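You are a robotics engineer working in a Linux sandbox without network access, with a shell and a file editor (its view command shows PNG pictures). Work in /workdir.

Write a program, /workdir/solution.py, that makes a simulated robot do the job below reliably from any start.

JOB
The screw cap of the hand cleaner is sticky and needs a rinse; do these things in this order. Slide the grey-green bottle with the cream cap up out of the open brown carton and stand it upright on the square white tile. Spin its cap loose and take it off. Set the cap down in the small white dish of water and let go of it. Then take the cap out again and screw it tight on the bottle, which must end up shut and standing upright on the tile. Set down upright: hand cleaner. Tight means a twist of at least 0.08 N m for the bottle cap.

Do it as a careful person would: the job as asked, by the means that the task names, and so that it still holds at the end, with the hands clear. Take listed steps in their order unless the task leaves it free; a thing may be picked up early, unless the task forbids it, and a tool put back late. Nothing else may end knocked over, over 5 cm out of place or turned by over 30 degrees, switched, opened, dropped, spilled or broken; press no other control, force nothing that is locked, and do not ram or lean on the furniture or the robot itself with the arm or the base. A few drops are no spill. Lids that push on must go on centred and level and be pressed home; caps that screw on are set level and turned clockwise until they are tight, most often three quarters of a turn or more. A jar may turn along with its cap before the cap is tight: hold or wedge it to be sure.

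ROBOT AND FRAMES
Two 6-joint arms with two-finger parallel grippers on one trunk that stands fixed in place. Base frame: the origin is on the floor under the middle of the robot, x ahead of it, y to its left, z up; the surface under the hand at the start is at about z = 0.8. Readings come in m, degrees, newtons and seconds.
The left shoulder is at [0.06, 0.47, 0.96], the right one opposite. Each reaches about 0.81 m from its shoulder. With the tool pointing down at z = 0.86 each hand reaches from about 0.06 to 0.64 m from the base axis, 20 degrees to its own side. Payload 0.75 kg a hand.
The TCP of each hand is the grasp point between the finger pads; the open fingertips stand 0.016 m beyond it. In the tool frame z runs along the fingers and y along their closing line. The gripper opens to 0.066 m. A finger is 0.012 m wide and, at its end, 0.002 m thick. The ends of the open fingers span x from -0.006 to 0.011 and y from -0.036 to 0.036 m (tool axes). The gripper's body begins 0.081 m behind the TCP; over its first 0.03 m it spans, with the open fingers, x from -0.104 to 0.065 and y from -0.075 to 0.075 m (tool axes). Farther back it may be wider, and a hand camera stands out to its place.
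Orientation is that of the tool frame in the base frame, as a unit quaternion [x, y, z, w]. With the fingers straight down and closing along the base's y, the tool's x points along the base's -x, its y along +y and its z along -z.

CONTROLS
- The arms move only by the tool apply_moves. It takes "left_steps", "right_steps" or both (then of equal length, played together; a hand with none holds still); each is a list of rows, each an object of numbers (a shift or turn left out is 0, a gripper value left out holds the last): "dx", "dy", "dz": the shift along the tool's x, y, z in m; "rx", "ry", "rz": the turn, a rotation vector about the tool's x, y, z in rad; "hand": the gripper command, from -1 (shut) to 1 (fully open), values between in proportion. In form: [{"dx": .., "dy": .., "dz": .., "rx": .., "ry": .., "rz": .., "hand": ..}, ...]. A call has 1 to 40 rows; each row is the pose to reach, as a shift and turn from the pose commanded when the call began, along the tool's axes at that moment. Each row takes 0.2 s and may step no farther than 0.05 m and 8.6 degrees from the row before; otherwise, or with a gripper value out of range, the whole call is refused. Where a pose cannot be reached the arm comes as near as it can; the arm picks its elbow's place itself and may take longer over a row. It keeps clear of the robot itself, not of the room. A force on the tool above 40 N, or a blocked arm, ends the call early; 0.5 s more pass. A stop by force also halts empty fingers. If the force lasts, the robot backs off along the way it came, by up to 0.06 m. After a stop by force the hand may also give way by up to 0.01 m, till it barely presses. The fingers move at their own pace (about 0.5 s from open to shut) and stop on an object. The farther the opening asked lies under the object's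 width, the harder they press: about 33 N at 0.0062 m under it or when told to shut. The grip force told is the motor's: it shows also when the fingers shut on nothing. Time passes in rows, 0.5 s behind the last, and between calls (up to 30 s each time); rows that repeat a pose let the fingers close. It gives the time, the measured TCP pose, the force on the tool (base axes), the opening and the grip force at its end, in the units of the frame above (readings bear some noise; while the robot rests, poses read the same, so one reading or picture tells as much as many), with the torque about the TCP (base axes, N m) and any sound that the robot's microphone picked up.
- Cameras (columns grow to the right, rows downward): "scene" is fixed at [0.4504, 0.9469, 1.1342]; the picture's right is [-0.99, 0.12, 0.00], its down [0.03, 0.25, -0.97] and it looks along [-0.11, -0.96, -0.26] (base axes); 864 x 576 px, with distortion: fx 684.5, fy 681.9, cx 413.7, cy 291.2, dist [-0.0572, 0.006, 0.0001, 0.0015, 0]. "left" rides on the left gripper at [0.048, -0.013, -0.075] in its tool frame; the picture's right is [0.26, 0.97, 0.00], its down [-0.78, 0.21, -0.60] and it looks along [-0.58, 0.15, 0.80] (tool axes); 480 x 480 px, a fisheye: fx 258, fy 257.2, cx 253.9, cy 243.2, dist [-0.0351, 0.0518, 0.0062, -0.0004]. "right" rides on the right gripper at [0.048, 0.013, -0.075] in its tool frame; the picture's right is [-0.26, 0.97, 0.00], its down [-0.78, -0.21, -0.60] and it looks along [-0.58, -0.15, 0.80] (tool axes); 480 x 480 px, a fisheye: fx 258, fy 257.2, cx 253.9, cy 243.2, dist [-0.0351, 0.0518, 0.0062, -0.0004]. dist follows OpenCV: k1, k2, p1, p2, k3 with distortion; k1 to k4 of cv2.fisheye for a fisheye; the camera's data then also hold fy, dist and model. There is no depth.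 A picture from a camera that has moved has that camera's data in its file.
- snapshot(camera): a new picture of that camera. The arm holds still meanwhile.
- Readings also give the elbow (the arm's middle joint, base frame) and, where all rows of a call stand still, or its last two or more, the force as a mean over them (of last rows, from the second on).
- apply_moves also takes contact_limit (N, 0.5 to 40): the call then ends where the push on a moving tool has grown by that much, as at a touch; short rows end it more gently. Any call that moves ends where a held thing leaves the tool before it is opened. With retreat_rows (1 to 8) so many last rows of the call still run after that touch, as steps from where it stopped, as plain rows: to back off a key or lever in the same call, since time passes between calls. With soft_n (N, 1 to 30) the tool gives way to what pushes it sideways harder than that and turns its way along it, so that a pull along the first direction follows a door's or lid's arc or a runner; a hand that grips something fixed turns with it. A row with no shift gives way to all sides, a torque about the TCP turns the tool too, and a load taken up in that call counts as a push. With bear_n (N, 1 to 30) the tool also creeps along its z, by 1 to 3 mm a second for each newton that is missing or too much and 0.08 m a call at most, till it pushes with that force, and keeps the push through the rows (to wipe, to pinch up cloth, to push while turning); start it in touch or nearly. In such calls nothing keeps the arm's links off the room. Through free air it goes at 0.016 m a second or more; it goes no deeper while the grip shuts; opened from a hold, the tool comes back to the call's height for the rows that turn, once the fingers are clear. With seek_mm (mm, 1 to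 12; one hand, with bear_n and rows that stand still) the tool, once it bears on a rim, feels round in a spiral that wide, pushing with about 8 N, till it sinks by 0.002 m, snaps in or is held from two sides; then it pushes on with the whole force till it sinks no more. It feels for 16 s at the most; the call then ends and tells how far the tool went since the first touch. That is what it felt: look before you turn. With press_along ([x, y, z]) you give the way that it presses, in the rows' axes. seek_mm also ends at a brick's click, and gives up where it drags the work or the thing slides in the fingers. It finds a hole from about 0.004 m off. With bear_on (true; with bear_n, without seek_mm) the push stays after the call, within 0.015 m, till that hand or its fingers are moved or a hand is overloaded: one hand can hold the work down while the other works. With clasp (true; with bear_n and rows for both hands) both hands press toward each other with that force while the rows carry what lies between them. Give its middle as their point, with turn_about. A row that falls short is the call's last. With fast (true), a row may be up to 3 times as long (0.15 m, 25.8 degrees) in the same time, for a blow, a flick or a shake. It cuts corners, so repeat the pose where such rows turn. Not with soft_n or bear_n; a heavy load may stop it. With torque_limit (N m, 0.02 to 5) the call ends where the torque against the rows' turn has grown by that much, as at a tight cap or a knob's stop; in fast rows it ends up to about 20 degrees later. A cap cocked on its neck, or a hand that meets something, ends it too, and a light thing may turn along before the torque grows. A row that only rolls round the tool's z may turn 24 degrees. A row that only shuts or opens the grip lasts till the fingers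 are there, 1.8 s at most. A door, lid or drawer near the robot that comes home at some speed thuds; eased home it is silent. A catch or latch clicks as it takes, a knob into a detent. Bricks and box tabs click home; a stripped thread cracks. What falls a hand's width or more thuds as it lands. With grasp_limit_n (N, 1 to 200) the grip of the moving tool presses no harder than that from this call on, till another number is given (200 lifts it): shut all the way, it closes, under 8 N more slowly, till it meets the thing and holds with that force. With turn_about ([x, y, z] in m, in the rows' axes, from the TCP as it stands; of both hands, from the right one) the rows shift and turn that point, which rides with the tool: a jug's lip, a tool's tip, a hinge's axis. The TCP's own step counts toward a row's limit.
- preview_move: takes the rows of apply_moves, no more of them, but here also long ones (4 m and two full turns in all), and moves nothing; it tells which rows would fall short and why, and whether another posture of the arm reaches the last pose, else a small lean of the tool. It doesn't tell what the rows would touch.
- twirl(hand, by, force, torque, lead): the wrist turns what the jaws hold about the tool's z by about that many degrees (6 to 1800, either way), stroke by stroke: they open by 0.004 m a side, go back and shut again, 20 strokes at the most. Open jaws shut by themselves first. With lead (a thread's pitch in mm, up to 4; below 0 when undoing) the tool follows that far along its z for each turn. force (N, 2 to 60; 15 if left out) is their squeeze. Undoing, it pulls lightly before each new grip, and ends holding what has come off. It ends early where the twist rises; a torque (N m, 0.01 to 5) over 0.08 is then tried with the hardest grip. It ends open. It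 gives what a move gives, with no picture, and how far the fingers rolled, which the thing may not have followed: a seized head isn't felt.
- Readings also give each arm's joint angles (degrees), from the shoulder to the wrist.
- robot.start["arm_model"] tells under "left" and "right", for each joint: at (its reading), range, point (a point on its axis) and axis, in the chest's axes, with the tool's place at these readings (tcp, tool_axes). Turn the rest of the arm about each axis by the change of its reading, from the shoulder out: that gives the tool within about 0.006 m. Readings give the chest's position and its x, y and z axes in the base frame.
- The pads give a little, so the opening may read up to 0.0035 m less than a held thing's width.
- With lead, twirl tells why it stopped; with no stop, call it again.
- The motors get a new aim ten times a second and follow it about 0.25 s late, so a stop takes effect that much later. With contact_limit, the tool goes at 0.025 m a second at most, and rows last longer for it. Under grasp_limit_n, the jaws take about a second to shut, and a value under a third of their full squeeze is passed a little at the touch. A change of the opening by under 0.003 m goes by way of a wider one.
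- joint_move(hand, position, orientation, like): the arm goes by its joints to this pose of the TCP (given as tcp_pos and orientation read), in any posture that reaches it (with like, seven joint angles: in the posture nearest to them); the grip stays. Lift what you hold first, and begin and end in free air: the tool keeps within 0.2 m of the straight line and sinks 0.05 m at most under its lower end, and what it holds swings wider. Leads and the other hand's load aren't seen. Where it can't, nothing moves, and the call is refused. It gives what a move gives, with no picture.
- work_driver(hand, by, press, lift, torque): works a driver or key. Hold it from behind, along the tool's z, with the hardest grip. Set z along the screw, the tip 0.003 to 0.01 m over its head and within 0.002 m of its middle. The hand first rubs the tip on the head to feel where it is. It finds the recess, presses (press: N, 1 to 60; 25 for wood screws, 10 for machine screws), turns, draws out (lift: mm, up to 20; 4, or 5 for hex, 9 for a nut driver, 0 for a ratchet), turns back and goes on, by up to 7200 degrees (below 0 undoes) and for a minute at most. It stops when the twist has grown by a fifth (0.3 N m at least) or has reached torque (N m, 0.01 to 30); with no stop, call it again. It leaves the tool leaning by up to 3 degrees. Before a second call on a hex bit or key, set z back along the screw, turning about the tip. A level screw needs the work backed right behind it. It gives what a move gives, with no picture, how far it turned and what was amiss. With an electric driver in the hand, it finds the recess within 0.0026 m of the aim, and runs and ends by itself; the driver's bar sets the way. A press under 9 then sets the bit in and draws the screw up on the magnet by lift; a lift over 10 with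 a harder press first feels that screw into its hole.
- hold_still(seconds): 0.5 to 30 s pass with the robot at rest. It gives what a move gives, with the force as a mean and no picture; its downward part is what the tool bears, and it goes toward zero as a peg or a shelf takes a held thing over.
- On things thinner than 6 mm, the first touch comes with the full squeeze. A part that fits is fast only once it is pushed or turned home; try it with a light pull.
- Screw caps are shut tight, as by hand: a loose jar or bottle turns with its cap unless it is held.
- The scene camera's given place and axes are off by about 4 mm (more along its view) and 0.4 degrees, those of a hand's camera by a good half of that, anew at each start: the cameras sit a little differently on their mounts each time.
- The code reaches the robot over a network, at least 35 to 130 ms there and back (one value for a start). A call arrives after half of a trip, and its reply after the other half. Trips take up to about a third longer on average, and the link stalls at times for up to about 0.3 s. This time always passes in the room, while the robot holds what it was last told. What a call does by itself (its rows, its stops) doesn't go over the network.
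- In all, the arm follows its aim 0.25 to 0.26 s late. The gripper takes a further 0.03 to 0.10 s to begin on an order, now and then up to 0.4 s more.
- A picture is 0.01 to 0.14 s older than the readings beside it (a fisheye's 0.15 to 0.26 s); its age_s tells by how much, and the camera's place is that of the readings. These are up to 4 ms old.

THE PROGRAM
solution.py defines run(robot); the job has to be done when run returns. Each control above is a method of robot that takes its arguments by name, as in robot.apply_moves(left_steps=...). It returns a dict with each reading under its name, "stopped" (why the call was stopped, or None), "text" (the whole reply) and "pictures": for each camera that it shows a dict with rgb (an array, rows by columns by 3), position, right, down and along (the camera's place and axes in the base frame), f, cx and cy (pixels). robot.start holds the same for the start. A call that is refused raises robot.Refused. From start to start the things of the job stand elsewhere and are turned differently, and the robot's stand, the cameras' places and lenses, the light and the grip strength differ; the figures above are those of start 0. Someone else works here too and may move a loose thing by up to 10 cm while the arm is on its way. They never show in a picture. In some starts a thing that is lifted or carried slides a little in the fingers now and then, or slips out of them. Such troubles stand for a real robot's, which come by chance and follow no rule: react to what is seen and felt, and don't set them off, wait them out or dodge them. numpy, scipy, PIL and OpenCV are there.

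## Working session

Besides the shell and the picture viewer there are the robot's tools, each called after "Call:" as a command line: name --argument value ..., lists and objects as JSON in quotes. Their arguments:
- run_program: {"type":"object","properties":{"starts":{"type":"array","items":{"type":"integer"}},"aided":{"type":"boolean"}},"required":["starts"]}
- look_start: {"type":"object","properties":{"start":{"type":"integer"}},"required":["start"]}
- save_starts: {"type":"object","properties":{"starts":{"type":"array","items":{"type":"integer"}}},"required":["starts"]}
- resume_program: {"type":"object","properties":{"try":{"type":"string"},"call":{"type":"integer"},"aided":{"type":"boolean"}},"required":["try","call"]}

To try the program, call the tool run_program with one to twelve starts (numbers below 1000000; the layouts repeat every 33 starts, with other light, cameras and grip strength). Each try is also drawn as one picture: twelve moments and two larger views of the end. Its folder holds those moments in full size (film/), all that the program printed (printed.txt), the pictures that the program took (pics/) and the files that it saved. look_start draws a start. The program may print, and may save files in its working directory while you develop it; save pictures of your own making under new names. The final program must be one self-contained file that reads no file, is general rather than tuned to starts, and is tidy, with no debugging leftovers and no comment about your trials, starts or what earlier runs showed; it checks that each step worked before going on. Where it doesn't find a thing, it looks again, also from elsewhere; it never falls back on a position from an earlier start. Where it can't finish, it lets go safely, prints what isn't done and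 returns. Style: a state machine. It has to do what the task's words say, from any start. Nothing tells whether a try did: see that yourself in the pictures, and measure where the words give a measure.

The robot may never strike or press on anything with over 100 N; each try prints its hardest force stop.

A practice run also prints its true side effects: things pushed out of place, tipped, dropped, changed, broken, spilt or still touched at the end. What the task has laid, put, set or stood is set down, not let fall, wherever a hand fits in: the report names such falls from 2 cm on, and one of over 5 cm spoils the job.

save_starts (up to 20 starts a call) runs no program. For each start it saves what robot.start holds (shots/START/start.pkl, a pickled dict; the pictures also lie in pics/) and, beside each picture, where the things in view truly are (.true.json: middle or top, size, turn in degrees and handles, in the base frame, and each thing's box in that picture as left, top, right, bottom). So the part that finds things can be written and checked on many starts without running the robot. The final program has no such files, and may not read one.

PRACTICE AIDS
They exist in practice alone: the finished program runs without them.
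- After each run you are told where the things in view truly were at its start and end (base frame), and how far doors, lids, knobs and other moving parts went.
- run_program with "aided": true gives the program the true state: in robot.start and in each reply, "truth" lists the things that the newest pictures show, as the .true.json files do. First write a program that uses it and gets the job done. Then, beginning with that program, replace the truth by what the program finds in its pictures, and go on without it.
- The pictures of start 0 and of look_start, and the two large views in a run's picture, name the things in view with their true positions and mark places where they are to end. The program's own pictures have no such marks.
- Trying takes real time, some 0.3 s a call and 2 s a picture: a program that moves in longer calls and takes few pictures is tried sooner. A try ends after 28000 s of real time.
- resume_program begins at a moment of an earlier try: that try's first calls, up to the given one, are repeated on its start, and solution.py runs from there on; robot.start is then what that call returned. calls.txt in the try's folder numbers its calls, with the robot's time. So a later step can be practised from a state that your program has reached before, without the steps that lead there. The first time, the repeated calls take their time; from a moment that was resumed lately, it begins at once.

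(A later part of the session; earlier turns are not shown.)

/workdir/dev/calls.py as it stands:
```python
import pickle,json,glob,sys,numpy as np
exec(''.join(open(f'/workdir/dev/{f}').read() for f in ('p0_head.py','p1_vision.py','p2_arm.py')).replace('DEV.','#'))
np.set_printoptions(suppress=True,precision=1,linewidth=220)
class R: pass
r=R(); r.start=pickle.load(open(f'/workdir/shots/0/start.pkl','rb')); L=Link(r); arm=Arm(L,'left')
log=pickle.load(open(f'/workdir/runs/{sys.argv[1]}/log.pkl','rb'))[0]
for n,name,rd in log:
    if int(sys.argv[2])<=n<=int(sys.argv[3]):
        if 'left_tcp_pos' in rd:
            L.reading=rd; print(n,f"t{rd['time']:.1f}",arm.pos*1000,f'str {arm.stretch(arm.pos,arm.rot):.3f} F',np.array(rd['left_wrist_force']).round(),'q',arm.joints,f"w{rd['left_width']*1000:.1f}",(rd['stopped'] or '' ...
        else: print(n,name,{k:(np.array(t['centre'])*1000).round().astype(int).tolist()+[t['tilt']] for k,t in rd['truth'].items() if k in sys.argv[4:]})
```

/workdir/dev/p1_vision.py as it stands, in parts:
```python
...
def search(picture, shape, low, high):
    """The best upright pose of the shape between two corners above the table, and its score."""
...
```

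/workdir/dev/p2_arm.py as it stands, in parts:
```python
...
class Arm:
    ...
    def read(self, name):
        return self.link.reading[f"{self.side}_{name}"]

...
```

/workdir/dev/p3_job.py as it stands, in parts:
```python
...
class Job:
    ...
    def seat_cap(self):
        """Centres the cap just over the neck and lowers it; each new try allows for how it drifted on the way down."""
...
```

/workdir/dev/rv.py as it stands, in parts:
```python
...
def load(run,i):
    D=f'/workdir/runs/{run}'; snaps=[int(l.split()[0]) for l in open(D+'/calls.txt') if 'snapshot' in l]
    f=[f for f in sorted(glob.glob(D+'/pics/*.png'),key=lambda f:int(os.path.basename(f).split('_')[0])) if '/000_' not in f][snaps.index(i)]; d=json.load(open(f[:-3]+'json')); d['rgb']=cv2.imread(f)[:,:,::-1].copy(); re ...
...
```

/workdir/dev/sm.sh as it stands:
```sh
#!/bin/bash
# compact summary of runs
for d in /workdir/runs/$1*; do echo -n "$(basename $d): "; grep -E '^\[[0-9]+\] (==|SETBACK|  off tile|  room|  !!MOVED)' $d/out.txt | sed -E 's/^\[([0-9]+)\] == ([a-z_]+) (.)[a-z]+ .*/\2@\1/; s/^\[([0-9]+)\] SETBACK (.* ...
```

Call:
run_program --starts '[62000,62006]' --aided true

```text
start 62000: the program ran to its end; ended at 508 s after 286 calls; force stops 0; side effects: none; picture: runs/042_start62000/film.png
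truly, at the start (base frame, m): hand cleaner bottle middle [0.495, -0.062, 0.869], turned 66.0 degrees; baking tile top [0.403, 0.126, 0.805], turned -73.0 degrees; bottle cap middle [0.495, -0.062, 0.936], turned 66.0 degrees; mixing dish top [0.434, 0.319, 0.804], turned -149.0 degrees; baking tile middle [0.403, 0.126, 0.803], turned -73.0 degrees; mixing dish middle [0.434, 0.319, 0.813], turned -149.0 degrees; open carton middle [0.5, -0.07, 0.842], turned 90.0 degrees
truly, at the end (base frame, m): hand cleaner bottle middle [0.411, 0.132, 0.871], turned 51.0 degrees; baking tile top [0.403, 0.126, 0.805], turned -74.0 degrees; bottle cap middle [0.411, 0.132, 0.938], turned 83.0 degrees; mixing dish top [0.434, 0.319, 0.804], turned -149.0 degrees; mixing dish middle [0.434, 0.319, 0.813], turned -149.0 degrees; open carton middle [0.5, -0.07, 0.842], turned 90.0 degrees; baking tile middle [0.403, 0.126, 0.803], turned -74.0 degrees
The cap is rinsed and tight, and the bottle stands on the tile.

start 62006: the program ran to its end; ended at 683 s after 394 calls; force stops 0; side effects: cleaner bottle/cap was dropped, not set down; picture: runs/042_start62006/film.png
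truly, at the start (base frame, m): hand cleaner bottle middle [0.495, -0.062, 0.869], turned 66.0 degrees; baking tile top [0.458, 0.118, 0.805], turned 154.0 degrees; bottle cap middle [0.495, -0.062, 0.936], turned 66.0 degrees; mixing dish top [0.423, 0.325, 0.804], turned -100.0 degrees; mixing dish middle [0.423, 0.325, 0.813], turned -100.0 degrees; open carton middle [0.5, -0.07, 0.842], turned 90.0 degrees; baking tile middle [0.458, 0.118, 0.803], turned 154.0 degrees; top left small parts cabinet drawer middle [0.65, 0.43, 1.048], slid to 0.0 (shut 0.0, open 0.125); second left small parts cabinet drawer middle [0.65, 0.43, 0.975], slid to 0.0 (shut 0.0, open 0.125); marbled clay charm middle [0.649, 0.43, 0.96], turned 180.0 degrees; third left small parts cabinet drawer middle [0.65, 0.43, 0.902], slid to 0.0 (shut 0.0, open 0.125); marbled clay charm middle [0.649, 0.43, 0.887], turned 140.0 degrees; clay mould pack middle [0.724, -0.192, 0.824], turned -43.0 degrees
truly, at the end (base frame, m): hand cleaner bottle middle [0.449, 0.13, 0.871], turned 112.0 degrees; baking tile top [0.458, 0.118, 0.805], turned 154.0 degrees; bottle cap middle [0.517, 0.105, 0.813], turned -50.0 degrees; mixing dish top [0.423, 0.325, 0.804], turned -101.0 degrees; mixing dish middle [0.423, 0.325, 0.813], turned -101.0 degrees; top left small parts cabinet drawer middle [0.65, 0.43, 1.048], slid to 0.0 (shut 0.0, open 0.125); second left small parts cabinet drawer middle [0.65, 0.43, 0.975], slid to 0.0 (shut 0.0, open 0.125); marbled clay charm middle [0.649, 0.43, 0.96], turned 180.0 degrees; third left small parts cabinet drawer middle [0.65, 0.43, 0.902], slid to 0.0 (shut 0.0, open 0.125); marbled clay charm middle [0.649, 0.43, 0.887], turned 140.0 degrees; baking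 tile middle [0.458, 0.118, 0.803], turned 154.0 degrees; open carton middle [0.5, -0.07, 0.842], turned 90.0 degrees
truly, parts that move: top left small parts cabinet drawer slides from 0 (shut) to 125 (open) mm: 0 at the start, 0 to 0 on the way, 0 at the end; second left small parts cabinet drawer slides from 0 (shut) to 125 (open) mm: 0 at the start, 0 to 0 on the way, 0 at the end; third left small parts cabinet drawer slides from 0 (shut) to 125 (open) mm: 0 at the start, 0 to 0 on the way, 0 at the end
Setback: lost sight of what the hand works on.
Setback: cannot find the cap.
Setback: cannot find the cap.
Setback: cannot find the cap.
Setback: cannot find the cap.
Setback: cannot find the cap.
Setback: cannot find the cap.
Setback: cannot find the cap.
Setback: cannot find the cap.
Setback: cannot find the cap.
Setback: cannot find the cap.
Setback: cannot find the cap.
Setback: cannot find the cap.
Not done: shutting the bottle.
```

```bash
cd /workdir/dev; ./sm.sh 042 | cut -c1-400; sed -n '/== unscrew/,/== lift_cap/p' ../runs/042_start62000/out.txt | grep -v "see CAP\|see BODY" | cut -c1-165 | awk '/twisted|skew|==|SETB/{print last; print} /see BOTTLE/{last=$0} /  gap/{last=last " " $3 $4 $5 $6}' | cut -c1-190 | head -70
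```

```text
042_start62000:  survey@0 (207:207 [ 92. -188.]) pickB@3 liftB@18 standB@21 survey@38 (7:7 [ 3. -6.]) faceB@41 unscrew@50 liftC@133 find_dish@143 room(0, 0)30 dipC@148 fetchC@161 faceB@172 seatC@178 spin_down@206 tighten@261 survey@284 (9:9 [8. 6.]) 
042_start62006:  survey@0 (143:146 [ 37. -180.]) pickB@3 liftB@15 standB@18 survey@29 (12:13 [-11. 8.]) faceB@32 unscrew@41 liftC@97 find_dish@105 room(0, 0)30 dipC@110 fetchC@124 faceB@139 seatC@145 spin_down@169 **lost sight of what the hand works on @173** recover@175 survey@178 (11:13 [-9. 12.]) faceB@180 findC@186 **cannot find the cap @193** recover@195 survey@196 (12:13 [-9. 12.]) faceB@198

[50] == unscrew left 93.4
[56]   see BOTTLE 0.77 [407 118 938] tilt [-1.   0.1] hand [ 1.1  0.4 13.6] B[406 120 871] y69 t0 C[406 120 938] y69 t0 [0.-0.1-0.1]
[56]   skew [-1.8 -0.2 -0.4] [-0.6  0.3  0. ]
[60]   see BOTTLE 0.73 [407 118 938] tilt [-1.1  0.3] hand [ 1.1  0.4 12.4] B[406 120 871] y69 t0 C[406 120 938] y69 t0 [0.1-0.-0.1]
[62]   twisted 28 12.0 0.17 [-4.  4. 14.] [-0.7 -1.2  0.8] [-2.2 -1.2 -4.9] 0
[67]   see BOTTLE 0.74 [405 117 938] tilt [-1.1  0.4] hand [ 1.4 -0.4 12.3] B[405 120 871] y78 t0 C[405 120 938] y78 t0 [-0.10.0.3]
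[69]   twisted 28 13.5 0.22 [-0.  1. 15.] [-0.2 -1.3 -0.5] [-1.7 -1.9 -5.2] 0
[76]   see BOTTLE 0.75 [405 117 938] tilt [-1.1  0.1] hand [ 1.4  0.2 12.2] B[404 119 871] y93 t0 C[404 119 938] y93 t0 [0.0.0.3]
[78]   twisted 72 5 0.12 [ 1. -2. 11.] [-0.7 -0.  -0.3] [-1.5 -1.4 -0.3] 0
[82]   see BOTTLE 0.71 [405 117 938] tilt [-1.1  0.1] hand [ 0.2 -0.1 13.9] B[404 119 871] y157 t0 C[404 119 938] y157 t0 [-0.0.0.2]
[84]   twisted 72 5 0.12 [-0.  1.  7.] [-1.2  0.1 -0.2] [-0.9 -1.   0. ] 0
[89]   see BOTTLE 0.75 [405 117 938] tilt [-1.2  0.2] hand [ 0.5 -0.1 14.1] B[405 119 871] y-132 t0 C[405 119 938] y-132 t0 [0.1-0.10.
[91]   twisted 28 15.0 0.12 [-8.  8. 15.] [-0.9 -0.8 -0.9] [-1.1 -1.  -3. ] 1
[95]   see BOTTLE 0.75 [405 117 938] tilt [-0.9  0.3] hand [ 1.1  0.4 13.4] B[405 119 871] y-132 t0 C[405 119 938] y-105 t0 [-0.0.0.3]
[97]   twisted 28 16.5 0.04 [-5.  5. 15.] [-0.6 -0.1 -0.6] [-0.2 -0.1 -0.5] 1
[101]   see BOTTLE 0.75 [407 118 938] tilt [-0.9  0.2] hand [ 1.7  0.6 13.4] B[406 120 871] y-131 t0 C[406 120 938] y-78 t0 [-0.0.10.4]
[103]   twisted 72 5 0.06 [-6.  6.  6.] [-1.1 -0.3 -0.6] [-0.  -0.6  0.3] 0
[107]   see BOTTLE 0.77 [407 118 938] tilt [-0.7  0.3] hand [ 0.2  0.6 12.3] B[407 120 871] y-131 t0 C[407 120 939] y-6 t0 [-0.10.11.2]
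[109]   twisted 72 5 0.02 [-10.  11.   0.] [-0.7 -1.1 -0.2] [-0.1 -0.6  0.6] 1
[113]   see BOTTLE 0.75 [408 118 938] tilt [-0.8  0.3] hand [-0.3 -0.3 13.6] B[407 120 871] y-131 t0 C[407 120 940] y66 t0 [-0.0.11.8]
[115]   twisted 72 5 0.06 [ 2. -2. 11.] [-2.1 -0.3 -0.6] [-1.3 -0.8  0. ] 1
[123]   see BOTTLE 0.74 [407 118 938] tilt [-1.   0.2] hand [ 1.1  1.2 14.6] B[406 120 871] y-130 t0 C[406 120 940] y138 t0 [0.-0.2.4]
[125]   twisted 72 5 0.02 [-8.  7.  2.] [-0.6 -1.   0.7] [ 0.1 -0.7  1.8] 0
[130]   see BOTTLE 0.76 [408 118 938] tilt [-0.8  0.2] hand [ 1.2  0.4 14.6] B[407 120 871] y-129 t0 C[407 120 941] y-151 t0 [-0.10.23.1]
[132]   twisted 72 5 0.03 [-6.  6.  2.] [-1.   1.2 -0. ] [-0.5  1.3  0.6] 1
[130]   see BOTTLE 0.76 [408 118 938] tilt [-0.8  0.2] hand [ 1.2  0.4 14.6] B[407 120 871] y-129 t0 C[407 120 941] y-151 t0 [-0.10.23.1]
[133] == lift_cap left 253.2
```

```bash
cd /workdir/dev; sed -n '/== fetch_cap/,/== recover/p' ../runs/042_start62006/out.txt | cut -c1-165 | head -70; sed -n '/== find_cap/,/== recover/p' ../runs/042_start62006/out.txt | cut -c1-165 | head -12; python calls.py 042_start62006 163 175 cap bottle | cut -c1-200
```

```text
[124] == fetch_cap left 234.4
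[128]   see CAP_TOP 0.87 [421 326 811] tilt [ 1.  -0.1] hand [ 2.5 -0.6 34.4] B[449 130 871] y112 t0 C[421 326 811] y-131 t0
[130]   see CAP_TOP 0.83 [421 326 811] tilt [ 1.  -0.1] hand [ 6.3 -0.5 19.7] B[449 130 871] y112 t0 C[421 326 811] y-131 t0
[133]   see CAP_TOP 0.76 [421 326 811] tilt [ 1.  -0.1] hand [0.  0.6 9.3] B[449 130 871] y112 t0 C[420 326 811] y-132 t0
[136]   see CAP_TOP 0.73 [421 326 811] tilt [ 1.  -0.1] hand [ 2.4 -0.8 11.8] B[449 130 871] y112 t0 C[420 326 811] y-132 t0
[139] == face_bottle left 255.5
[142]   scan BODY 0.82 [451 130 937] tilt [ 0.1 -0.1] hand [ 5.3  2.5 94. ] B[449 130 871] y112 t0 C[ 446  129 1019] y-152 t5
[145]   see BODY 0.81 [450 129 937] tilt [0.2 0.1] hand [ 0.8 -0.5 48.8] B[449 130 871] y112 t0 C[449 131 975] y-151 t2
[145] == seat_cap left 265.2
[146]   slant 1.11 stretch 560.76
[150]   see CAP 0.65 [452 129 961] tilt [ 0.3 -0. ] hand [ 1.8  0.3 12.4] B[449 130 871] y112 t0 C[450 130 962] y-151 t1
[150]   see BODY 0.8 [451 129 938] tilt [0.2 0.1] hand [ 2.5 -0.4 35.9] B[449 130 871] y112 t0 C[450 130 962] y-151 t1
[150]   gap [ 1.2 -0.2 23.5]
[152]   see CAP 0.65 [451 129 954] tilt [0.3 0.4] hand [ 1.9  0.5 12.2] B[449 130 871] y112 t0 C[449 130 955] y-151 t1
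[152]   see BODY 0.8 [450 129 938] tilt [0.2 0.1] hand [ 1.9  0.4 28.8] B[449 130 871] y112 t0 C[449 130 955] y-151 t1
[152]   gap [ 0.2 -0.1 16.6]
[156]   see CAP 0.66 [449 130 948] tilt [0.7 0.6] hand [ 1.8  0.2 12.3] B[449 130 871] y112 t0 C[448 130 949] y-151 t1
[156]   see BODY 0.79 [450 129 938] tilt [0.2 0.1] hand [ 0.6  0.6 22. ] B[449 130 871] y112 t0 C[448 130 949] y-151 t1
[156]   gap [-1.   0.3  9.7]
[160]   see CAP 0.67 [450 131 949] tilt [0.8 0.7] hand [ 2.   0.1 12.5] B[449 130 871] y112 t0 C[449 132 950] y-151 t1
[160]   see BODY 0.8 [450 129 938] tilt [0.2 0.1] hand [ 0.5 -1.2 23.9] B[449 130 871] y112 t0 C[449 132 950] y-151 t1
[160]   gap [-0.1  1.7 11.5]
[164]   see CAP 0.66 [451 129 950] tilt [0.4 0.6] hand [ 2.   0.3 12.3] B[449 130 871] y112 t0 C[450 130 951] y-151 t1
[164]   see BODY 0.8 [450 129 938] tilt [0.2 0.1] hand [ 2.2 -0.1 24.1] B[449 130 871] y112 t0 C[450 130 951] y-151 t1
[164]   gap [ 0.8  0.  11.8]
[166]   see CAP 0.64 [453 129 942] tilt [0.2 0. ] hand [ 2.  -0.  12.2] B[449 130 871] y112 t0 C[452 129 943] y-151 t1
[166]   see BODY 0.8 [450 129 938] tilt [0.2 0.1] hand [ 4.2 -1.3 16.5] B[449 130 871] y112 t0 C[452 129 943] y-151 t1
[166]   gap [ 2.6 -0.6  4.2]
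[167]   !! heard: thud
[169] == spin_down left 294.7
[173]   see BOTTLE 0.47 [450 129 937] tilt [ 0.2 -0.7] hand [-0.2 -1.4 15.8] B[449 130 871] y112 t0 C[517 105 813] y-50 t180
[173]   see CAP 0.26 [453 131 939] tilt [ 0.2 -0.7] hand [ 1.4  2.  14.4] B[449 130 871] y112 t0 C[517 105 813] y-50 t180
[173] SETBACK lost sight of what the hand works on 
[175] B[449 130 871] y112 t0 C[517 105 813] y-50 t180
[175] == recover left 299.5
[186] == find_cap left 322.0
[188]   scan CAP_TOP 0.64 [ 616 -277  792] tilt [-3.  -5.4] hand [-215.  -490.7  403.5] B[449 130 871] y112 t0 C[517 105 813] y-50 t180
[190]   scan CAP_TOP 0.46 [415 378 809] tilt [ 7.7 -3. ] hand [118.1 243.2 267.5] B[449 130 871] y112 t0 C[517 105 813] y-50 t180
[192]   scan CAP_TOP 0.56 [573 -11 806] tilt [-2.2  1. ] hand [-111.5 -413.6  294.1] B[449 130 871] y112 t0 C[517 105 813] y-50 t180
[193]   scan CAP_TOP nothing
[193] SETBACK cannot find the cap 
[195] B[449 130 871] y112 t0 C[517 105 813] y-50 t180
[195] == recover left 332.5
[204] == find_cap left 352.8
[206]   scan CAP_TOP 0.62 [ 619 -279  791] tilt [-1.4 -4.9] hand [-213.2 -496.8  411.8] B[449 130 871] y112 t0 C[517 105 813] y-50 t180
[208]   scan CAP_TOP 0.53 [412 374 816] tilt [ 7.4 -2.8] hand [117.7 241.6 260. ] B[449 130 871] y112 t0 C[517 105 813] y-50 t180
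[210]   scan CAP_TOP 0.36 [405 510 831] tilt [-0.9 -2.1] hand [-46.1 129.1 246.5] B[449 130 871] y112 t0 C[517 105 813] y-50 t180
163 t287.4 [452.6 127.7 962. ] str 0.564 F [-15.  13.  -4.] q [41.1 36.6 54.   0.1 90.9  0. ] w23.4 
164 snap left {'bottle': [449, 130, 871, 0], 'cap': [450, 130, 951, 1]}
165 t289.5 [454.5 127.2 954.1] str 0.561 F [ 15. -13.  14.] q [41.  36.6 55.5 -0.1 88.9  0. ] w23.4 
166 snap left {'bottle': [449, 130, 871, 0], 'cap': [452, 129, 943, 1]}
167 t291.6 [454.9 126.7 952.6] str 0.560 F [ 13. -11.   5.] q [41.  36.6 55.9 -0.1 88.3  0. ] w53.2 
168 t293.4 [452.5 128.6 964.2] str 0.565 F [-1.  3. -9.] q [41.1 36.6 53.6 -0.1 91.5  0. ] w53.2 
169 t294.7 [453.5 127.4 977.1] str 0.566 F [11. -9. -0.] q [41.1 35.5 53.1 -0.1 91.6  0. ] w53.2 
170 t296.7 [455.  126.9 955.1] str 0.559 F [-9.  8. -0.] q [ 41.   35.9  56.7  -0.1  87.5 -36.1] w53.2 
171 t298.1 [451.9 128.  953.1] str 0.558 F [-5.  6.  0.] q [ 41.2  35.9  57.   -0.2  88.1 -36. ] w53.2 
172 t299.5 [452. 129. 953.] str 0.558 F [-13.   9.  -3.] q [ 41.1  35.9  57.1  -0.2  88.1 -36.1] w53.2 
173 snap left {'bottle': [449, 130, 871, 0], 'cap': [517, 105, 813, 180]}
174 snap scene {'bottle': [449, 130, 871, 0], 'cap': [517, 105, 813, 180]}
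175 snap left {'bottle': [449, 130, 871, 0], 'cap': [517, 105, 813, 180]}
```

```bash
cd /workdir/dev; cat > seat.py <<'E'
import glob,sys,re,pickle,numpy as np
rows=[]
for D in sorted(glob.glob('/workdir/runs/0[2-9]*_*')):
    if D.split('/')[-1][:3]<sys.argv[1]: continue
    try: t=open(D+'/out.txt').read(); log=pickle.load(open(D+'/log.pkl','rb'))[0]
    except Exception: continue
    for m in re.finditer(r'== seat_cap(.*?)\[(\d+)\] == (\w+)',t,re.S):
        L=m[1].split('\n'); G=[(i,l) for i,l in enumerate(L) if '  gap' in l]
        ends=[i for i,l in enumerate(L) if 'seat missed' in l]+([len(L)] if m[3]=='spin_down' else [])
        for e in ends:
            g=[x for x in G if x[0]<e][-2:]
            f=lambda l: np.array(re.search(r'gap \[(.*?)\]',l)[1].split(),float)
            n=int(re.match(r'\[(\d+)\]',g[1][1])[1]); F=[rd for k,nm,rd in log if k==n-1][0].get('left_wrist_force')
            tr=re.search(r'B\[(.*?)\].*C\[(.*?)\] y\S+ t(\d+)',L[g[1][0]-1]); tt=(np.array(tr[2].split(),int)-np.array(tr[1].split(),int)-[0,0,67]).tolist()+[tr[3]] if tr else ''
            nxt=re.search(r'B\[(.*?)\].*C\[(.*?)\] y\S+ t(\d+)',t[m.end():]); t2=(np.array(nxt[2].split(),int)-np.array(nxt[1].split(),int)-[0,0,67]).tolist()+[nxt[3]] if nxt and e==len(L) else 'MISSED'
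            a,b=f(g[0][1]),f(g[1][1])
            rows.append((np.linalg.norm(b[:2]),f"{D.split('/')[-1].replace('_start',':')} above {a} below {b} F{np.round(F)} true {tt} -> {t2}"))
rows.sort(reverse=True); print(len(rows)); print('\n'.join(r[1] for r in rows[:int(sys.argv[2])])); print(np.percentile([r[0] for r in rows],[10,25,50,75,90]))
E
python seat.py 025 26; python rv.py 042_start62006 164 166 166w 188w 190w 192w 174w 206w
```

```text
84
025:5 above [ 0.7 -0.4 10.4] below [ 2.5 -2.7  5.7] F[ 4. -5.  9.] true [3, -2, 5, '1'] -> MISSED
025:9 above [ 0.5  0.4 11. ] below [ 3.  -1.8  5.8] F[ 8. -8. 12.] true [3, -2, 5, '1'] -> MISSED
028:700001 above [-0.  -0.5 10.3] below [ 1.3 -3.   6.3] F[ 4. -3.  6.] true  -> MISSED
040:10 above [-0.1 -0.9 12.8] below [ 1.7 -2.5  5.6] F[ 17. -10.   5.] true [2, -2, 6, '1'] -> MISSED
028:700001 above [-1.2  2.  10.2] below [-2.   2.1  5.1] F[ 13. -15.   7.] true  -> MISSED
042:62006 above [ 0.8  0.  11.8] below [ 2.6 -0.6  4.2] F[ 15. -13.  14.] true [3, -1, 5, '1'] -> [68, -25, -125, '180']
025:3 above [-0.5 -0.2 11. ] below [ 1.7 -1.9  4.8] F[ 5. -5.  8.] true [2, -1, 5, '1'] -> MISSED
028:100 above [ 0.2 -0.  12. ] below [ 1.8 -1.7  4.6] F[ 10. -10.  13.] true  -> MISSED
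027:12 above [ 0.4 -0.8  9.8] below [ 1.6 -1.8  7.4] F[ 12. -15.   5.] true [2, -2, 7, '1'] -> MISSED
025:5 above [-1.6  2.2 10.3] below [-1.   2.   5.3] F[ 13. -15.   7.] true [0, 2, 5, '1'] -> MISSED
042:62000 above [ 0.1  0.5 10. ] below [ 0.8 -2.   5.1] F[ 14. -14.   4.] true [1, -2, 6, '1'] -> MISSED
038:22 above [ 0.5 -0.   9.6] below [ 1.6 -1.3  5.7] F[ 6. -5.  9.] true [1, -1, 6, '2'] -> MISSED
028:700001 above [ 0.1  0.5 10.5] below [ 0.8 -1.8  5.6] F[ 4. -3.  7.] true  -> MISSED
038:0 above [-0.4  0.1  9.7] below [1.  1.6 2.1] F[ 9. -6. 14.] true [1, 1, 3, '1'] -> [0, 0, 3, '0']
025:2 above [-0.7 -0.2 10.3] below [-0.4 -1.7  4.9] F[ 6. -5. 11.] true [0, -3, 5, '2'] -> MISSED
037:51006 above [0.3 0.8 9.9] below [1.7 0.2 6.1] F[ 24. -18.  15.] true [1, 1, 8, '19'] -> MISSED
037:51006 above [0.  1.4 7.7] below [0.5 1.3 6.4] F[ 16. -12.   9.] true [-1, 1, 8, '16'] -> MISSED
028:2026 above [-0.3 -0.1 12. ] below [-1.3 -0.5  5.3] F[10. -8.  1.] true  -> MISSED
027:31 above [0.4 0.2 9.7] below [ 0.4 -1.2  4.7] F[12. -5. 10.] true [0, -2, 5, '0'] -> MISSED
037:51006 above [0.6 0.6 9. ] below [1.1 0.4 6.1] F[-15.  12.   1.] true [0, 0, 8, '16'] -> MISSED
039:5002 above [ 0.4  0.8 11.3] below [0.5 1.  2.8] F[ 22. -16.   7.] true [1, 1, 3, '1'] -> [0, 0, 3, '0']
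028:5002 above [-0.5  0.5 10.4] below [-1.1  0.2  3.3] F[10. -7.  8.] true  -> MISSED
029:14 above [0.5 0.3 9.5] below [0.  1.1 3.2] F[ 23. -11.   6.] true [1, 1, 4, '7'] -> [0, 0, 3, '0']
038:14 above [ 0.7 -0.5 11. ] below [0.9 0.4 2. ] F[ 26. -17.   7.] true [0, 2, 3, '2'] -> [0, 0, 3, '0']
025:2 above [-0.1  1.3 11.3] below [0.1 0.9 4.2] F[ 4. -3.  5.] true [0, 1, 4, '2'] -> [0, 0, 3, '0']
028:66027 above [-0.  -0.5 11.1] below [-0.2 -0.7  2.7] F[ 25. -12.   6.] true  -> MISSED
[0.2        0.3        0.4472136  1.11803399 2.35664363]
```

View /workdir/v/a.jpg

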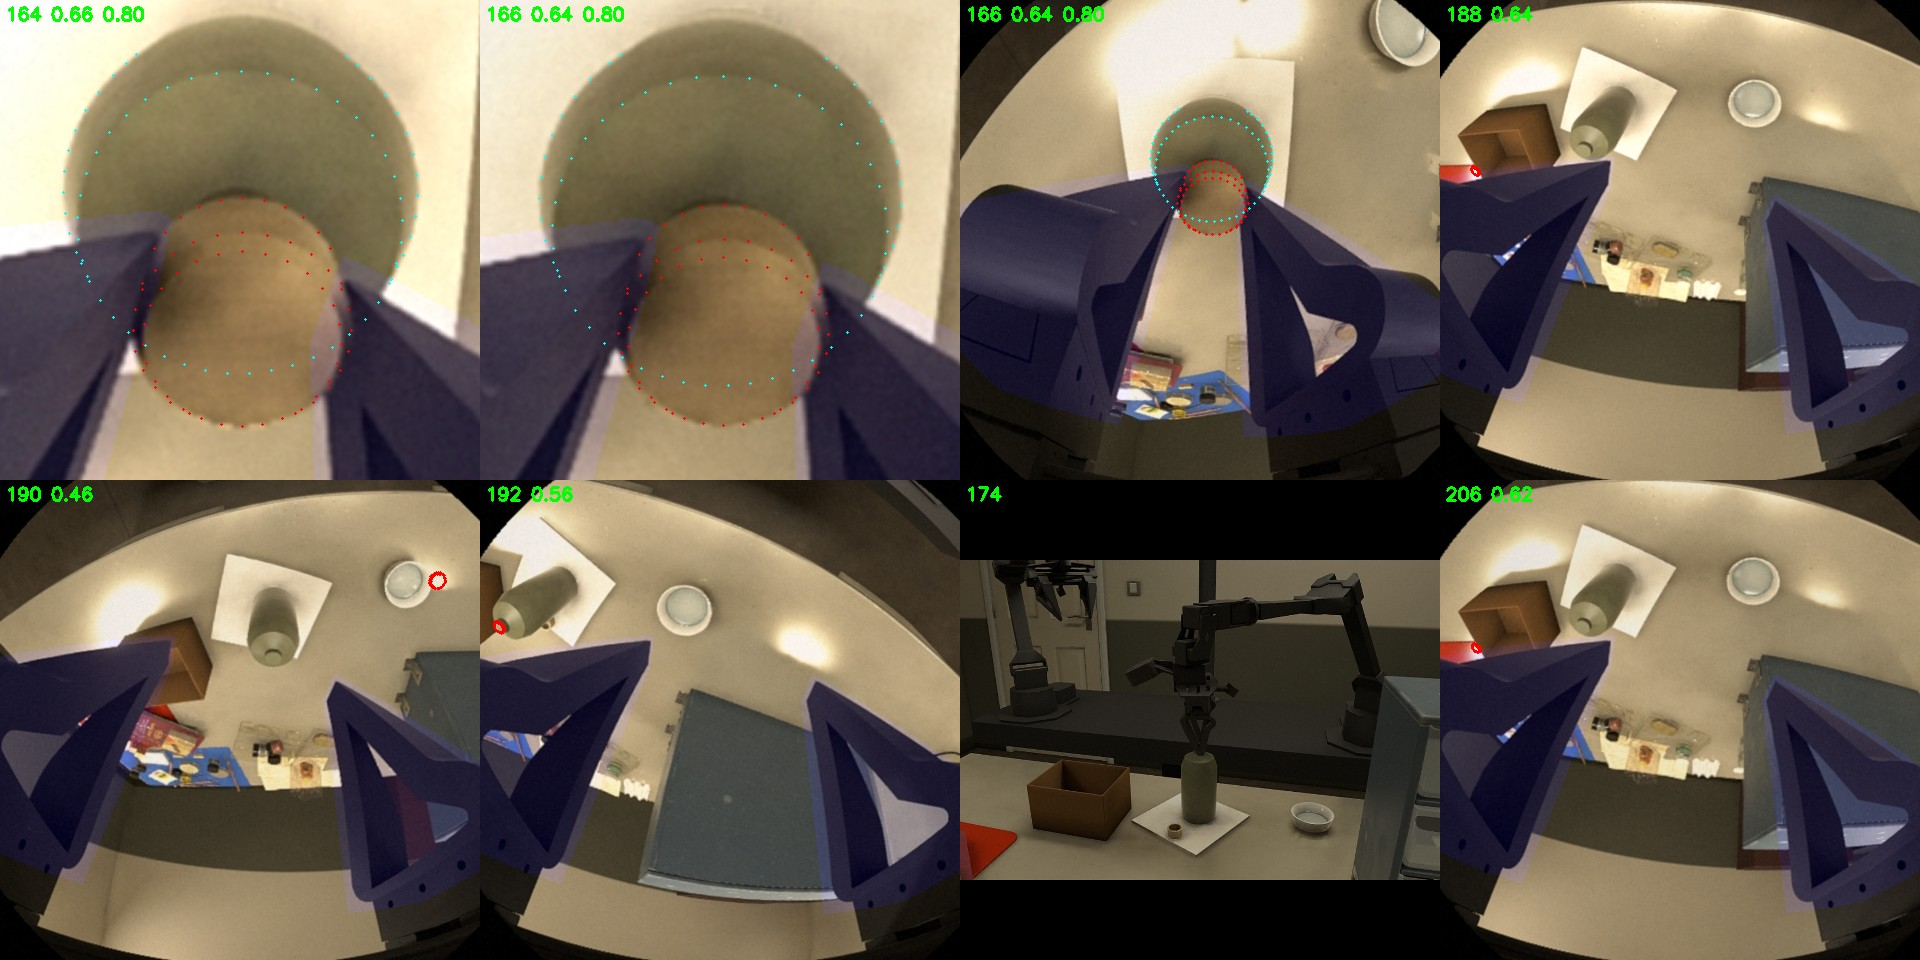

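```bash
cd /workdir/dev; cat > rolls.py <<'E'
import glob,json,os,sys,numpy as np
D=f'/workdir/runs/{sys.argv[1]}'; C=[l.split() for l in open(D+'/calls.txt') if l[0].isdigit()]
snaps=[int(c[0]) for c in C if 'snapshot' in c[-1]]
F=[f for f in sorted(glob.glob(D+'/pics/*.json'),key=lambda f:int(os.path.basename(f).split('_')[0])) if '/000_' not in f]
out=[]
for n,f in zip(snaps,F):
    d=json.load(open(f)); r=d['right']
    if int(sys.argv[2])<=n<=int(sys.argv[3]): out.append(f"{n}:{np.degrees(np.arctan2(r[1],r[0])):.0f}/{d['position'][2]*1000:.0f}")
print(' '.join(out))
E
python rolls.py 041_start62000 40 270; echo; python rolls.py 041_start62006 10 60
```

```text
42:73/988 44:73/975 48:73/1006 57:53/1191 60:59/1098 63:60/1065 66:60/1038 69:96/1026 71:24/1027 73:24/1027 77:46/1027 83:46/1025 90:24/1024 92:25/1024 98:24/1026 100:25/1026 107:47/1024 111:47/1026 118:47/1023 122:46/1024 125:46/1025 130:25/1027 132:24/1024 139:24/1026 144:47/1026 151:46/1026 154:46/1025 161:24/1024 168:24/1027 175:46/1025 177:46/1025 184:46/1024 187:46/1026 194:24/1023 198:24/1027 200:24/1026 207:24/1026 213:46/1025 216:46/1028 223:24/1027 227:24/1026 235:53/1196 238:59/1105 241:60/1065 245:96/1025 247:96/1029 250:24/1028 253:46/1027 260:24/1025 262:24/1026 268:24/1027

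12:61/945 17:61/940 23:135/1187 26:63/1048 29:61/974 31:61/945 34:61/940 38:61/1046 42:148/1179 44:148/1178 46:148/1177 56:53/1193 59:63/1092
```

```bash
cd /workdir/dev; cat > hard.py <<'E'
import glob,sys,re,pickle,numpy as np
w=lambda a:(a+180)%360-180
for D in sorted(glob.glob('/workdir/runs/0[2-9]*_*')):
    if D.split('/')[-1][:3]<sys.argv[1]: continue
    try: t=open(D+'/out.txt').read(); log=pickle.load(open(D+'/log.pkl','rb'))[0]
    except Exception: continue
    out=[]; G=0
    for m in re.finditer(r'\[(\d+)\]   twisted (-?28) (\S+) (\S+) \[(.*?)\] \[(.*?)\] \[(.*?)\] (\d+)',t):
        if m[2]!=sys.argv[2]: continue
        P=r'B\[(.*?)\] y(\S+) t\d+ C\[(.*?)\] y(\S+)'
        a=re.findall(P,t[:m.start()]); b=re.search(P,t[m.end():])
        if not a or not b: continue
        a=a[-1]; db=w(int(b[2])-int(a[1])); dc=w(int(b[4])-int(a[3]))
        G=[rd for k,nm,rd in log if k==int(m[1])][0].get('left_grip_force')
        out.append(f"p{float(m[3]):.0f} F{float(m[5].split()[2]):.0f} z{float(m[7].split()[2]):.0f} b{db} c{dc}")
    if out: print(D.split('/')[-1].replace('_start',':'),f'G{G:.0f}',' | '.join(out))
E
python hard.py 025 28 | cut -c1-170
```

```text
025:11 G33 p12 F20 z-0 b0 c27 | p14 F10 z1 b0 c29
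025:16 G31 p12 F14 z-1 b1 c26 | p14 F16 z-2 b0 c23
025:18 G29 p12 F16 z-0 b0 c26 | p14 F24 z0 b0 c29
025:2 G29 p12 F12 z-1 b12 c27 | p14 F17 z-1 b0 c25 | p15 F14 z-0 b0 c29
025:3 G21 p12 F11 z-5 b15 c15 | p14 F17 z-1 b1 c28 | p15 F14 z-7 b2 c28
025:5 G33 p12 F14 z0 b1 c28 | p14 F13 z-0 b0 c28
025:6 G33 p12 F26 z0 b1 c28 | p14 F13 z-1 b0 c27
025:7 G33 p12 F15 z-0 b11 c28 | p14 F16 z-1 b0 c23
025:8 G30 p12 F10 z-2 b1 c24 | p14 F21 z-1 b0 c27 | p15 F21 z-1 b0 c29
025:9 G33 p12 F15 z-0 b0 c27 | p14 F11 z-1 b1 c27
026:2 G29 p2 F3 z-1 b28 c28 | p4 F3 z-0 b28 c27 | p6 F10 z-1 b26 c26 | p8 F11 z-1 b27 c28 | p10 F15 z-2 b10 c18 | p12 F15 z-0 b0 c30
027:12 G33 p12 F11 z0 b2 c26 | p14 F12 z-0 b1 c27
027:15 G32 p12 F14 z-0 b0 c28 | p14 F10 z-0 b0 c22
027:17 G33 p12 F14 z-0 b0 c27 | p14 F13 z-0 b1 c29 | p15 F19 z-1 b1 c29
027:20 G29 p12 F10 z-0 b5 c26 | p14 F13 z-2 b0 c21
027:23 G33 p12 F15 z-0 b1 c26 | p14 F11 z0 b0 c28
027:24 G33 p12 F16 z-1 b1 c29 | p14 F16 z-1 b0 c26
027:25 G26 p12 F12 z-0 b8 c28 | p14 F16 z-0 b0 c25
027:26 G27 p12 F7 z-1 b27 c27 | p14 F21 z-1 b1 c20 | p15 F19 z-0 b0 c28
027:28 G33 p12 F19 z-0 b1 c27 | p14 F12 z-0 b0 c28
027:29 G22 p12 F7 z-4 b18 c18 | p14 F10 z-0 b8 c25 | p15 F17 z-2 b0 c28
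027:31 G32 p12 F17 z0 b1 c27 | p14 F16 z-0 b-1 c24
027:32 G26 p12 F22 z-0 b1 c28 | p14 F8 z0 b0 c26
029:14 G26 p12 F18 z-1 b1 c27 | p14 F13 z-0 b-1 c27 | p15 F16 z1 b0 c28
029:26 G26 p12 F24 z-0 b0 c27 | p14 F18 z-0 b0 c26
029:5002 G33 p12 F21 z-0 b0 c27 | p14 F11 z-0 b0 c25
029:7 G33 p12 F18 z-1 b1 c26 | p14 F12 z-0 b1 c30
037:51004 G23 p12 F15 z-5 b5 c13 | p14 F15 z0 b1 c29
037:51006 G21 p12 F18 z-4 b16 c17 | p14 F21 z-2 b2 c27
038:0 G33 p12 F10 z0 b15 c28 | p14 F24 z-0 b0 c26
038:10 G33 p12 F11 z0 b6 c27 | p14 F23 z0 b0 c29
038:14 G27 p12 F12 z-0 b1 c27 | p14 F8 z0 b0 c27 | p15 F23 z-0 b0 c28
038:22 G32 p12 F15 z-0 b3 c27 | p14 F18 z-1 b1 c28
038:30 G33 p12 F19 z-3 b10 c11 | p14 F18 z-0 b0 c28
038:4 G29 p12 F17 z-1 b4 c27 | p14 F12 z-1 b0 c27
038:51004 G24 p12 F11 z-4 b18 c18 | p14 F13 z0 b0 c26
038:51006 G21 p12 F21 z-1 b1 c27 | p14 F20 z-3 b0 c31
039:0 G32 p12 F17 z-0 b1 c27 | p14 F14 z0 b-1 c27 | p15 F20 z0 b1 c28
039:10 G33 p12 F12 z0 b12 c26 | p14 F23 z0 b1 c29
039:14 G27 p12 F16 z-0 b1 c28 | p14 F16 z-1 b-1 c25
039:30 G33 p12 F12 z0 b1 c27 | p14 F11 z-0 b0 c28
039:5002 G33 p12 F21 z0 b1 c28 | p14 F14 z0 b0 c26
039:51004 G23 p12 F14 z-5 b14 c14 | p14 F22 z0 b1 c28
040:10 G33 p12 F12 z0 b1 c27 | p14 F23 z0 b0 c27
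040:13 G33 p12 F22 z0 b0 c27 | p14 F15 z-0 b1 c28
040:22 G33 p12 F11 z-1 b1 c27 | p14 F21 z-1 b0 c29
040:27 G33 p12 F19 z0 b1 c27 | p14 F20 z0 b0 c24
040:4 G29 p12 F14 z-2 b3 c23 | p14 F16 z-0 b0 c28
040:51006 G21 p12 F15 z-3 b18 c18 | p14 F20 z-0 b0 c26
042:62000 G26 p12 F14 z-5 b9 c9 | p14 F15 z-5 b15 c15 | p15 F15 z-3 b0 c27 | p16 F15 z-0 b1 c27
042:62006 G29 p12 F21 z-3 b18 c19 | p14 F8 z-1 b3 c25
```

```bash
cd /workdir/dev; python hard.py 025 -28 | grep " G2[0-7]" | cut -c1-170; cat exp2.txt; cat build.sh
```

```text
025:3 G22 p13 F19 z-5 b-12 c-17 | p14 F18 z-5 b-19 c-27 | p15 F21 z-7 b-23 c-23
027:25 G26 p13 F16 z-0 b-12 c-27 | p14 F12 z-1 b-21 c-21 | p15 F15 z-0 b-27 c-27
027:26 G27 p13 F15 z-1 b-14 c-24 | p14 F16 z-1 b-27 c-27 | p15 F18 z-3 b-13 c-13 | p15 F18 z-2 b-22 c-23
027:29 G21 p13 F13 z-5 b-7 c-14 | p14 F19 z-2 b-21 c-21
027:32 G26 p13 F16 z-1 b-24 c-26 | p14 F17 z-2 b-15 c-16 | p15 F13 z-0 b-28 c-27
029:14 G27 p13 F13 z0 b-21 c-25 | p14 F19 z-1 b-23 c-24 | p15 F20 z-1 b-20 c-19
032:26 G26 p13 F20 z-1 b-15 c-27 | p14 F14 z-0 b-26 c-26 | p15 F19 z-1 b-26 c-26
033:26 G27 p13 F21 z-0 b-16 c-27 | p14 F14 z-3 b-11 c-11
037:51004 G23 p13 F14 z-0 b-24 c-26 | p14 F12 z-6 b-9 c-9 | p15 F17 z-6 b-20 c-20 | p15 F13 z-5 b-25 c-25
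037:51006 G22 p13 F16 z-2 b-13 c-19 | p14 F25 z-0 b-27 c-28
038:14 G27 p13 F16 z-0 b-26 c-28 | p14 F13 z-4 b-11 c-11
038:4 G27 p13 F20 z0 b-23 c-27 | p14 F17 z-3 b-11 c-11
038:51004 G23 p13 F11 z-5 b-2 c-8 | p14 F17 z-7 b-10 c-11 | p15 F20 z-6 b-24 c-24 | p15 F20 z-5 b-21 c-21
038:51006 G21 p13 F16 z-3 b-9 c-16 | p14 F20 z-3 b-21 c-21
039:14 G27 p13 F14 z-0 b-27 c-27 | p14 F19 z-3 b-9 c-9 | p15 F24 z-0 b-24 c-24
039:51004 G23 p13 F20 z-1 b-18 c-26 | p14 F9 z-6 b-14 c-14
040:51006 G21 p13 F24 z-3 b-16 c-16 | p14 F13 z0 b-26 c-26
042:62000 G26 p13 F20 z-3 b-22 c-28 | p14 F15 z-5 b-9 c-9 | p15 F16 z-6 b-19 c-19
job.cap_state = 'off'; job.load = CAP; job.held = TOP_GRASP; job.held_axis = -UP
def exp():
    job.arm.travel(np.array([0.36, 0.27, 1.0]), tool_axes(-30, 0))
    job.arm.move(np.array([0.36, 0.27, 0.85]), job.arm.rot); job.arm.grip(NARROW); job.arm.grip(SHUT)
    job.link.snapshot('scene'); say(DEV.state())
    job.check_load()
state = exp
#!/bin/bash
cd /workdir/dev
if [ "$1" = final ]; then cat p0_head.py p1_vision.py p2_arm.py p3_job.py | grep -v '#dev$' > ../solution.py
else cat p0_head.py p1_vision.py p2_arm.py p9_dev.py p3_job.py > ../solution.py; fi
python -m py_compile ../solution.py && wc -l ../solution.py
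```

```bash
cd /workdir/dev; python seat.py 015 200 | python -c "
import sys,re,numpy as np
R=[]
for l in sys.stdin:
    m=re.search(r'below \[(.*?)\]',l)
    if m: b=np.array(m[1].split(),float); R.append((b[2],np.hypot(*b[:2]),l.split()[0],re.search(r'true (.*)',l)[1]))
R.sort(reverse=True)
print(len(R)); print(' | '.join(f'{z} {d:.1f} {n} {t}' for z,d,n,t in R if 'MISSED' not in t and z>3.0))
print(' | '.join(f'{z} {d:.1f} {n} {t[:-10]}' for z,d,n,t in R if 'MISSED' in t and d<1.8))
print(np.percentile([z for z,d,n,t in R if 'MISSED' not in t],[0,10,50,90]))"
```

```text
84
4.2 2.7 042:62006 [3, -1, 5, '1'] -> [68, -25, -125, '180'] | 4.2 0.9 025:2 [0, 1, 4, '2'] -> [0, 0, 3, '0'] | 4.2 0.4 042:62000 [1, -1, 5, '1'] -> [0, 0, 3, '0'] | 4.2 0.2 037:51006 [0, 0, 4, '6'] -> [0, 0, 3, '0'] | 3.9 0.6 025:6 [0, 1, 5, '6'] -> [0, 0, 3, '0'] | 3.9 0.4 039:0 [-1, 0, 4, '1'] -> [0, 0, 3, '0'] | 3.9 0.3 029:26 [0, 0, 4, '2'] -> [0, 0, 3, '0'] | 3.7 0.5 025:9 [0, -1, 3, '1'] -> [0, 0, 3, '0'] | 3.7 0.2 027:15 [0, 0, 4, '0'] -> [0, 0, 3, '0'] | 3.6 0.0 039:14 [0, 0, 4, '2'] -> [0, 0, 3, '0'] | 3.3 0.6 038:22 [-1, -1, 3, '2'] -> [0, 0, 3, '0'] | 3.3 0.4 029:5002 [1, 0, 3, '1'] -> [0, 0, 3, '0'] | 3.3 0.4 025:5 [1, 0, 3, '1'] -> [0, 0, 3, '0'] | 3.2 1.1 029:14 [1, 1, 4, '7'] -> [0, 0, 3, '0'] | 3.1 0.7 037:51004 [0, 0, 3, '1'] -> [0, 0, 3, '0'] | 3.1 0.4 038:30 [1, 1, 3, '1'] -> [0, 0, 3, '0']
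6.6 0.7 037:51006 [0, -1, 8, '16'] | 6.4 1.4 037:51006 [-1, 1, 8, '16'] | 6.3 0.3 037:51006 [-1, -1, 8, '16'] | 6.1 1.7 037:51006 [1, 1, 8, '19'] | 6.1 1.2 037:51006 [0, 0, 8, '16'] | 5.8 0.2 037:51006 [-1, -1, 8, '15'] | 5.3 1.4 028:2026  | 4.9 1.7 025:2 [0, -3, 5, '2'] | 4.7 1.3 027:31 [0, -2, 5, '0'] | 3.7 0.7 028:330030  | 3.5 0.5 028:20053  | 3.3 1.1 028:5002  | 3.2 0.6 028:1000  | 3.0 0.4 028:334  | 2.7 0.7 028:66027  | 2.7 0.1 028:700001  | 2.6 0.5 028:100  | 2.6 0.5 028:2026  | 2.6 0.3 028:9921  | 2.2 0.4 028:33  | 2.0 0.7 028:3314 
[2.  2.3 2.7 3.9]
```

```bash
cd /workdir/dev; python - <<'E'
import glob,re,pickle,numpy as np
np.set_printoptions(suppress=True,precision=1,linewidth=200)
R=[]
for D in sorted(glob.glob('/workdir/runs/0[2-9]*_*')):
    if D.split('/')[-1][:3]<'025': continue
    try: t=open(D+'/out.txt').read(); log=pickle.load(open(D+'/log.pkl','rb'))[0]
    except Exception: continue
    m=re.search(r'== seat_cap(.*?)(seat missed|== spin_down)',t,re.S)
    if not m: continue
    G=re.findall(r'\[(\d+)\]   gap \[(.*?)\]',m[1])[-2:]; a,b=[np.array(g[1].split(),float) for g in G]
    rd=[[r for k,nm,r in log if k<int(g[0]) and 'left_tcp_pos' in r][-1] for g in G]
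    u=np.array(rd[0]['left_tcp_pos'][:2])-[0.06,0.47]; u/=np.linalg.norm(u)
    R.append((round((b-a)[:2]@u,1),round((np.array(rd[1]['left_tcp_pos'])-rd[0]['left_tcp_pos'])[:2]@u*1000,1),round(np.array(rd[0]['left_wrist_force'][:2])@u),round(a[:2]@u,1),m[2][0:2]=='se'))
R.sort(); print(' '.join(f"{r[0]}/{r[1]}/F{r[2]}/a{r[3]}{'*' if r[4] else ''}" for r in R))
E
```

```text
-1.2/0.6/F5/a0.5 -0.9/-0.3/F25/a0.2 -0.8/0.6/F8/a0.5 -0.8/1.2/F25/a0.1 -0.6/-0.6/F21/a0.4 -0.6/-0.4/F25/a0.8 -0.6/-0.2/F13/a0.0 -0.6/0.4/F3/a0.1 -0.5/-0.8/F32/a-0.2* -0.5/-0.5/F22/a0.6 -0.4/-0.7/F19/a0.4 -0.4/-0.4/F30/a0.4 -0.4/0.5/F22/a0.4 -0.3/-0.1/F25/a0.9 -0.3/1.1/F7/a0.2 -0.3/1.3/F-23/a-0.7 -0.3/1.6/F-11/a0.2 -0.2/-0.1/F28/a0.3 -0.2/0.3/F6/a0.3 -0.2/0.8/F-1/a0.1 -0.1/-0.3/F20/a0.0 -0.1/0.0/F29/a0.2 -0.1/0.6/F8/a0.1 -0.1/1.1/F-10/a-0.0 -0.0/-0.4/F29/a0.2 -0.0/-0.3/F10/a-0.2 0.0/0.4/F-9/a0.5 0.0/0.5/F9/a-0.2 -0.0/1.9/F-16/a-0.3 0.1/-0.8/F20/a-0.2 0.1/-0.6/F23/a-0.0 0.1/0.0/F-12/a0.0 0.1/0.9/F7/a-0.2 0.2/-0.7/F-11/a0.1 0.2/-0.5/F17/a-0.2 0.2/0.1/F-11/a0.1 0.2/0.1/F4/a-0.1 0.2/1.1/F-13/a-0.0 0.3/0.6/F-27/a-0.5 0.4/-0.2/F13/a-0.3 0.4/-0.2/F30/a-0.3 0.4/0.6/F-9/a-0.3 0.4/0.9/F-2/a-0.4 0.4/1.7/F-4/a-0.3 0.5/-0.2/F16/a-0.4 0.5/0.4/F17/a0.2* 0.6/0.1/F4/a-0.2 0.6/1.0/F27/a-0.7 0.7/0.3/F-14/a-0.7 0.7/1.0/F-11/a0.2* 0.8/0.5/F-15/a-0.5 0.9/-1.3/F14/a-0.7 1.3/1.5/F-19/a-0.3* 1.5/1.3/F25/a0.9* 1.7/1.7/F-17/a0.4* 1.8/1.8/F-20/a0.6 2.3/2.3/F0/a-0.3* 2.3/2.5/F-8/a0.1* 2.4/2.2/F-2/a0.4* 2.8/2.3/F-23/a0.4* 2.8/2.5/F-11/a-0.2* 2.9/2.7/F-18/a0.8* 3.3/3.3/F-11/a0.1*
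```

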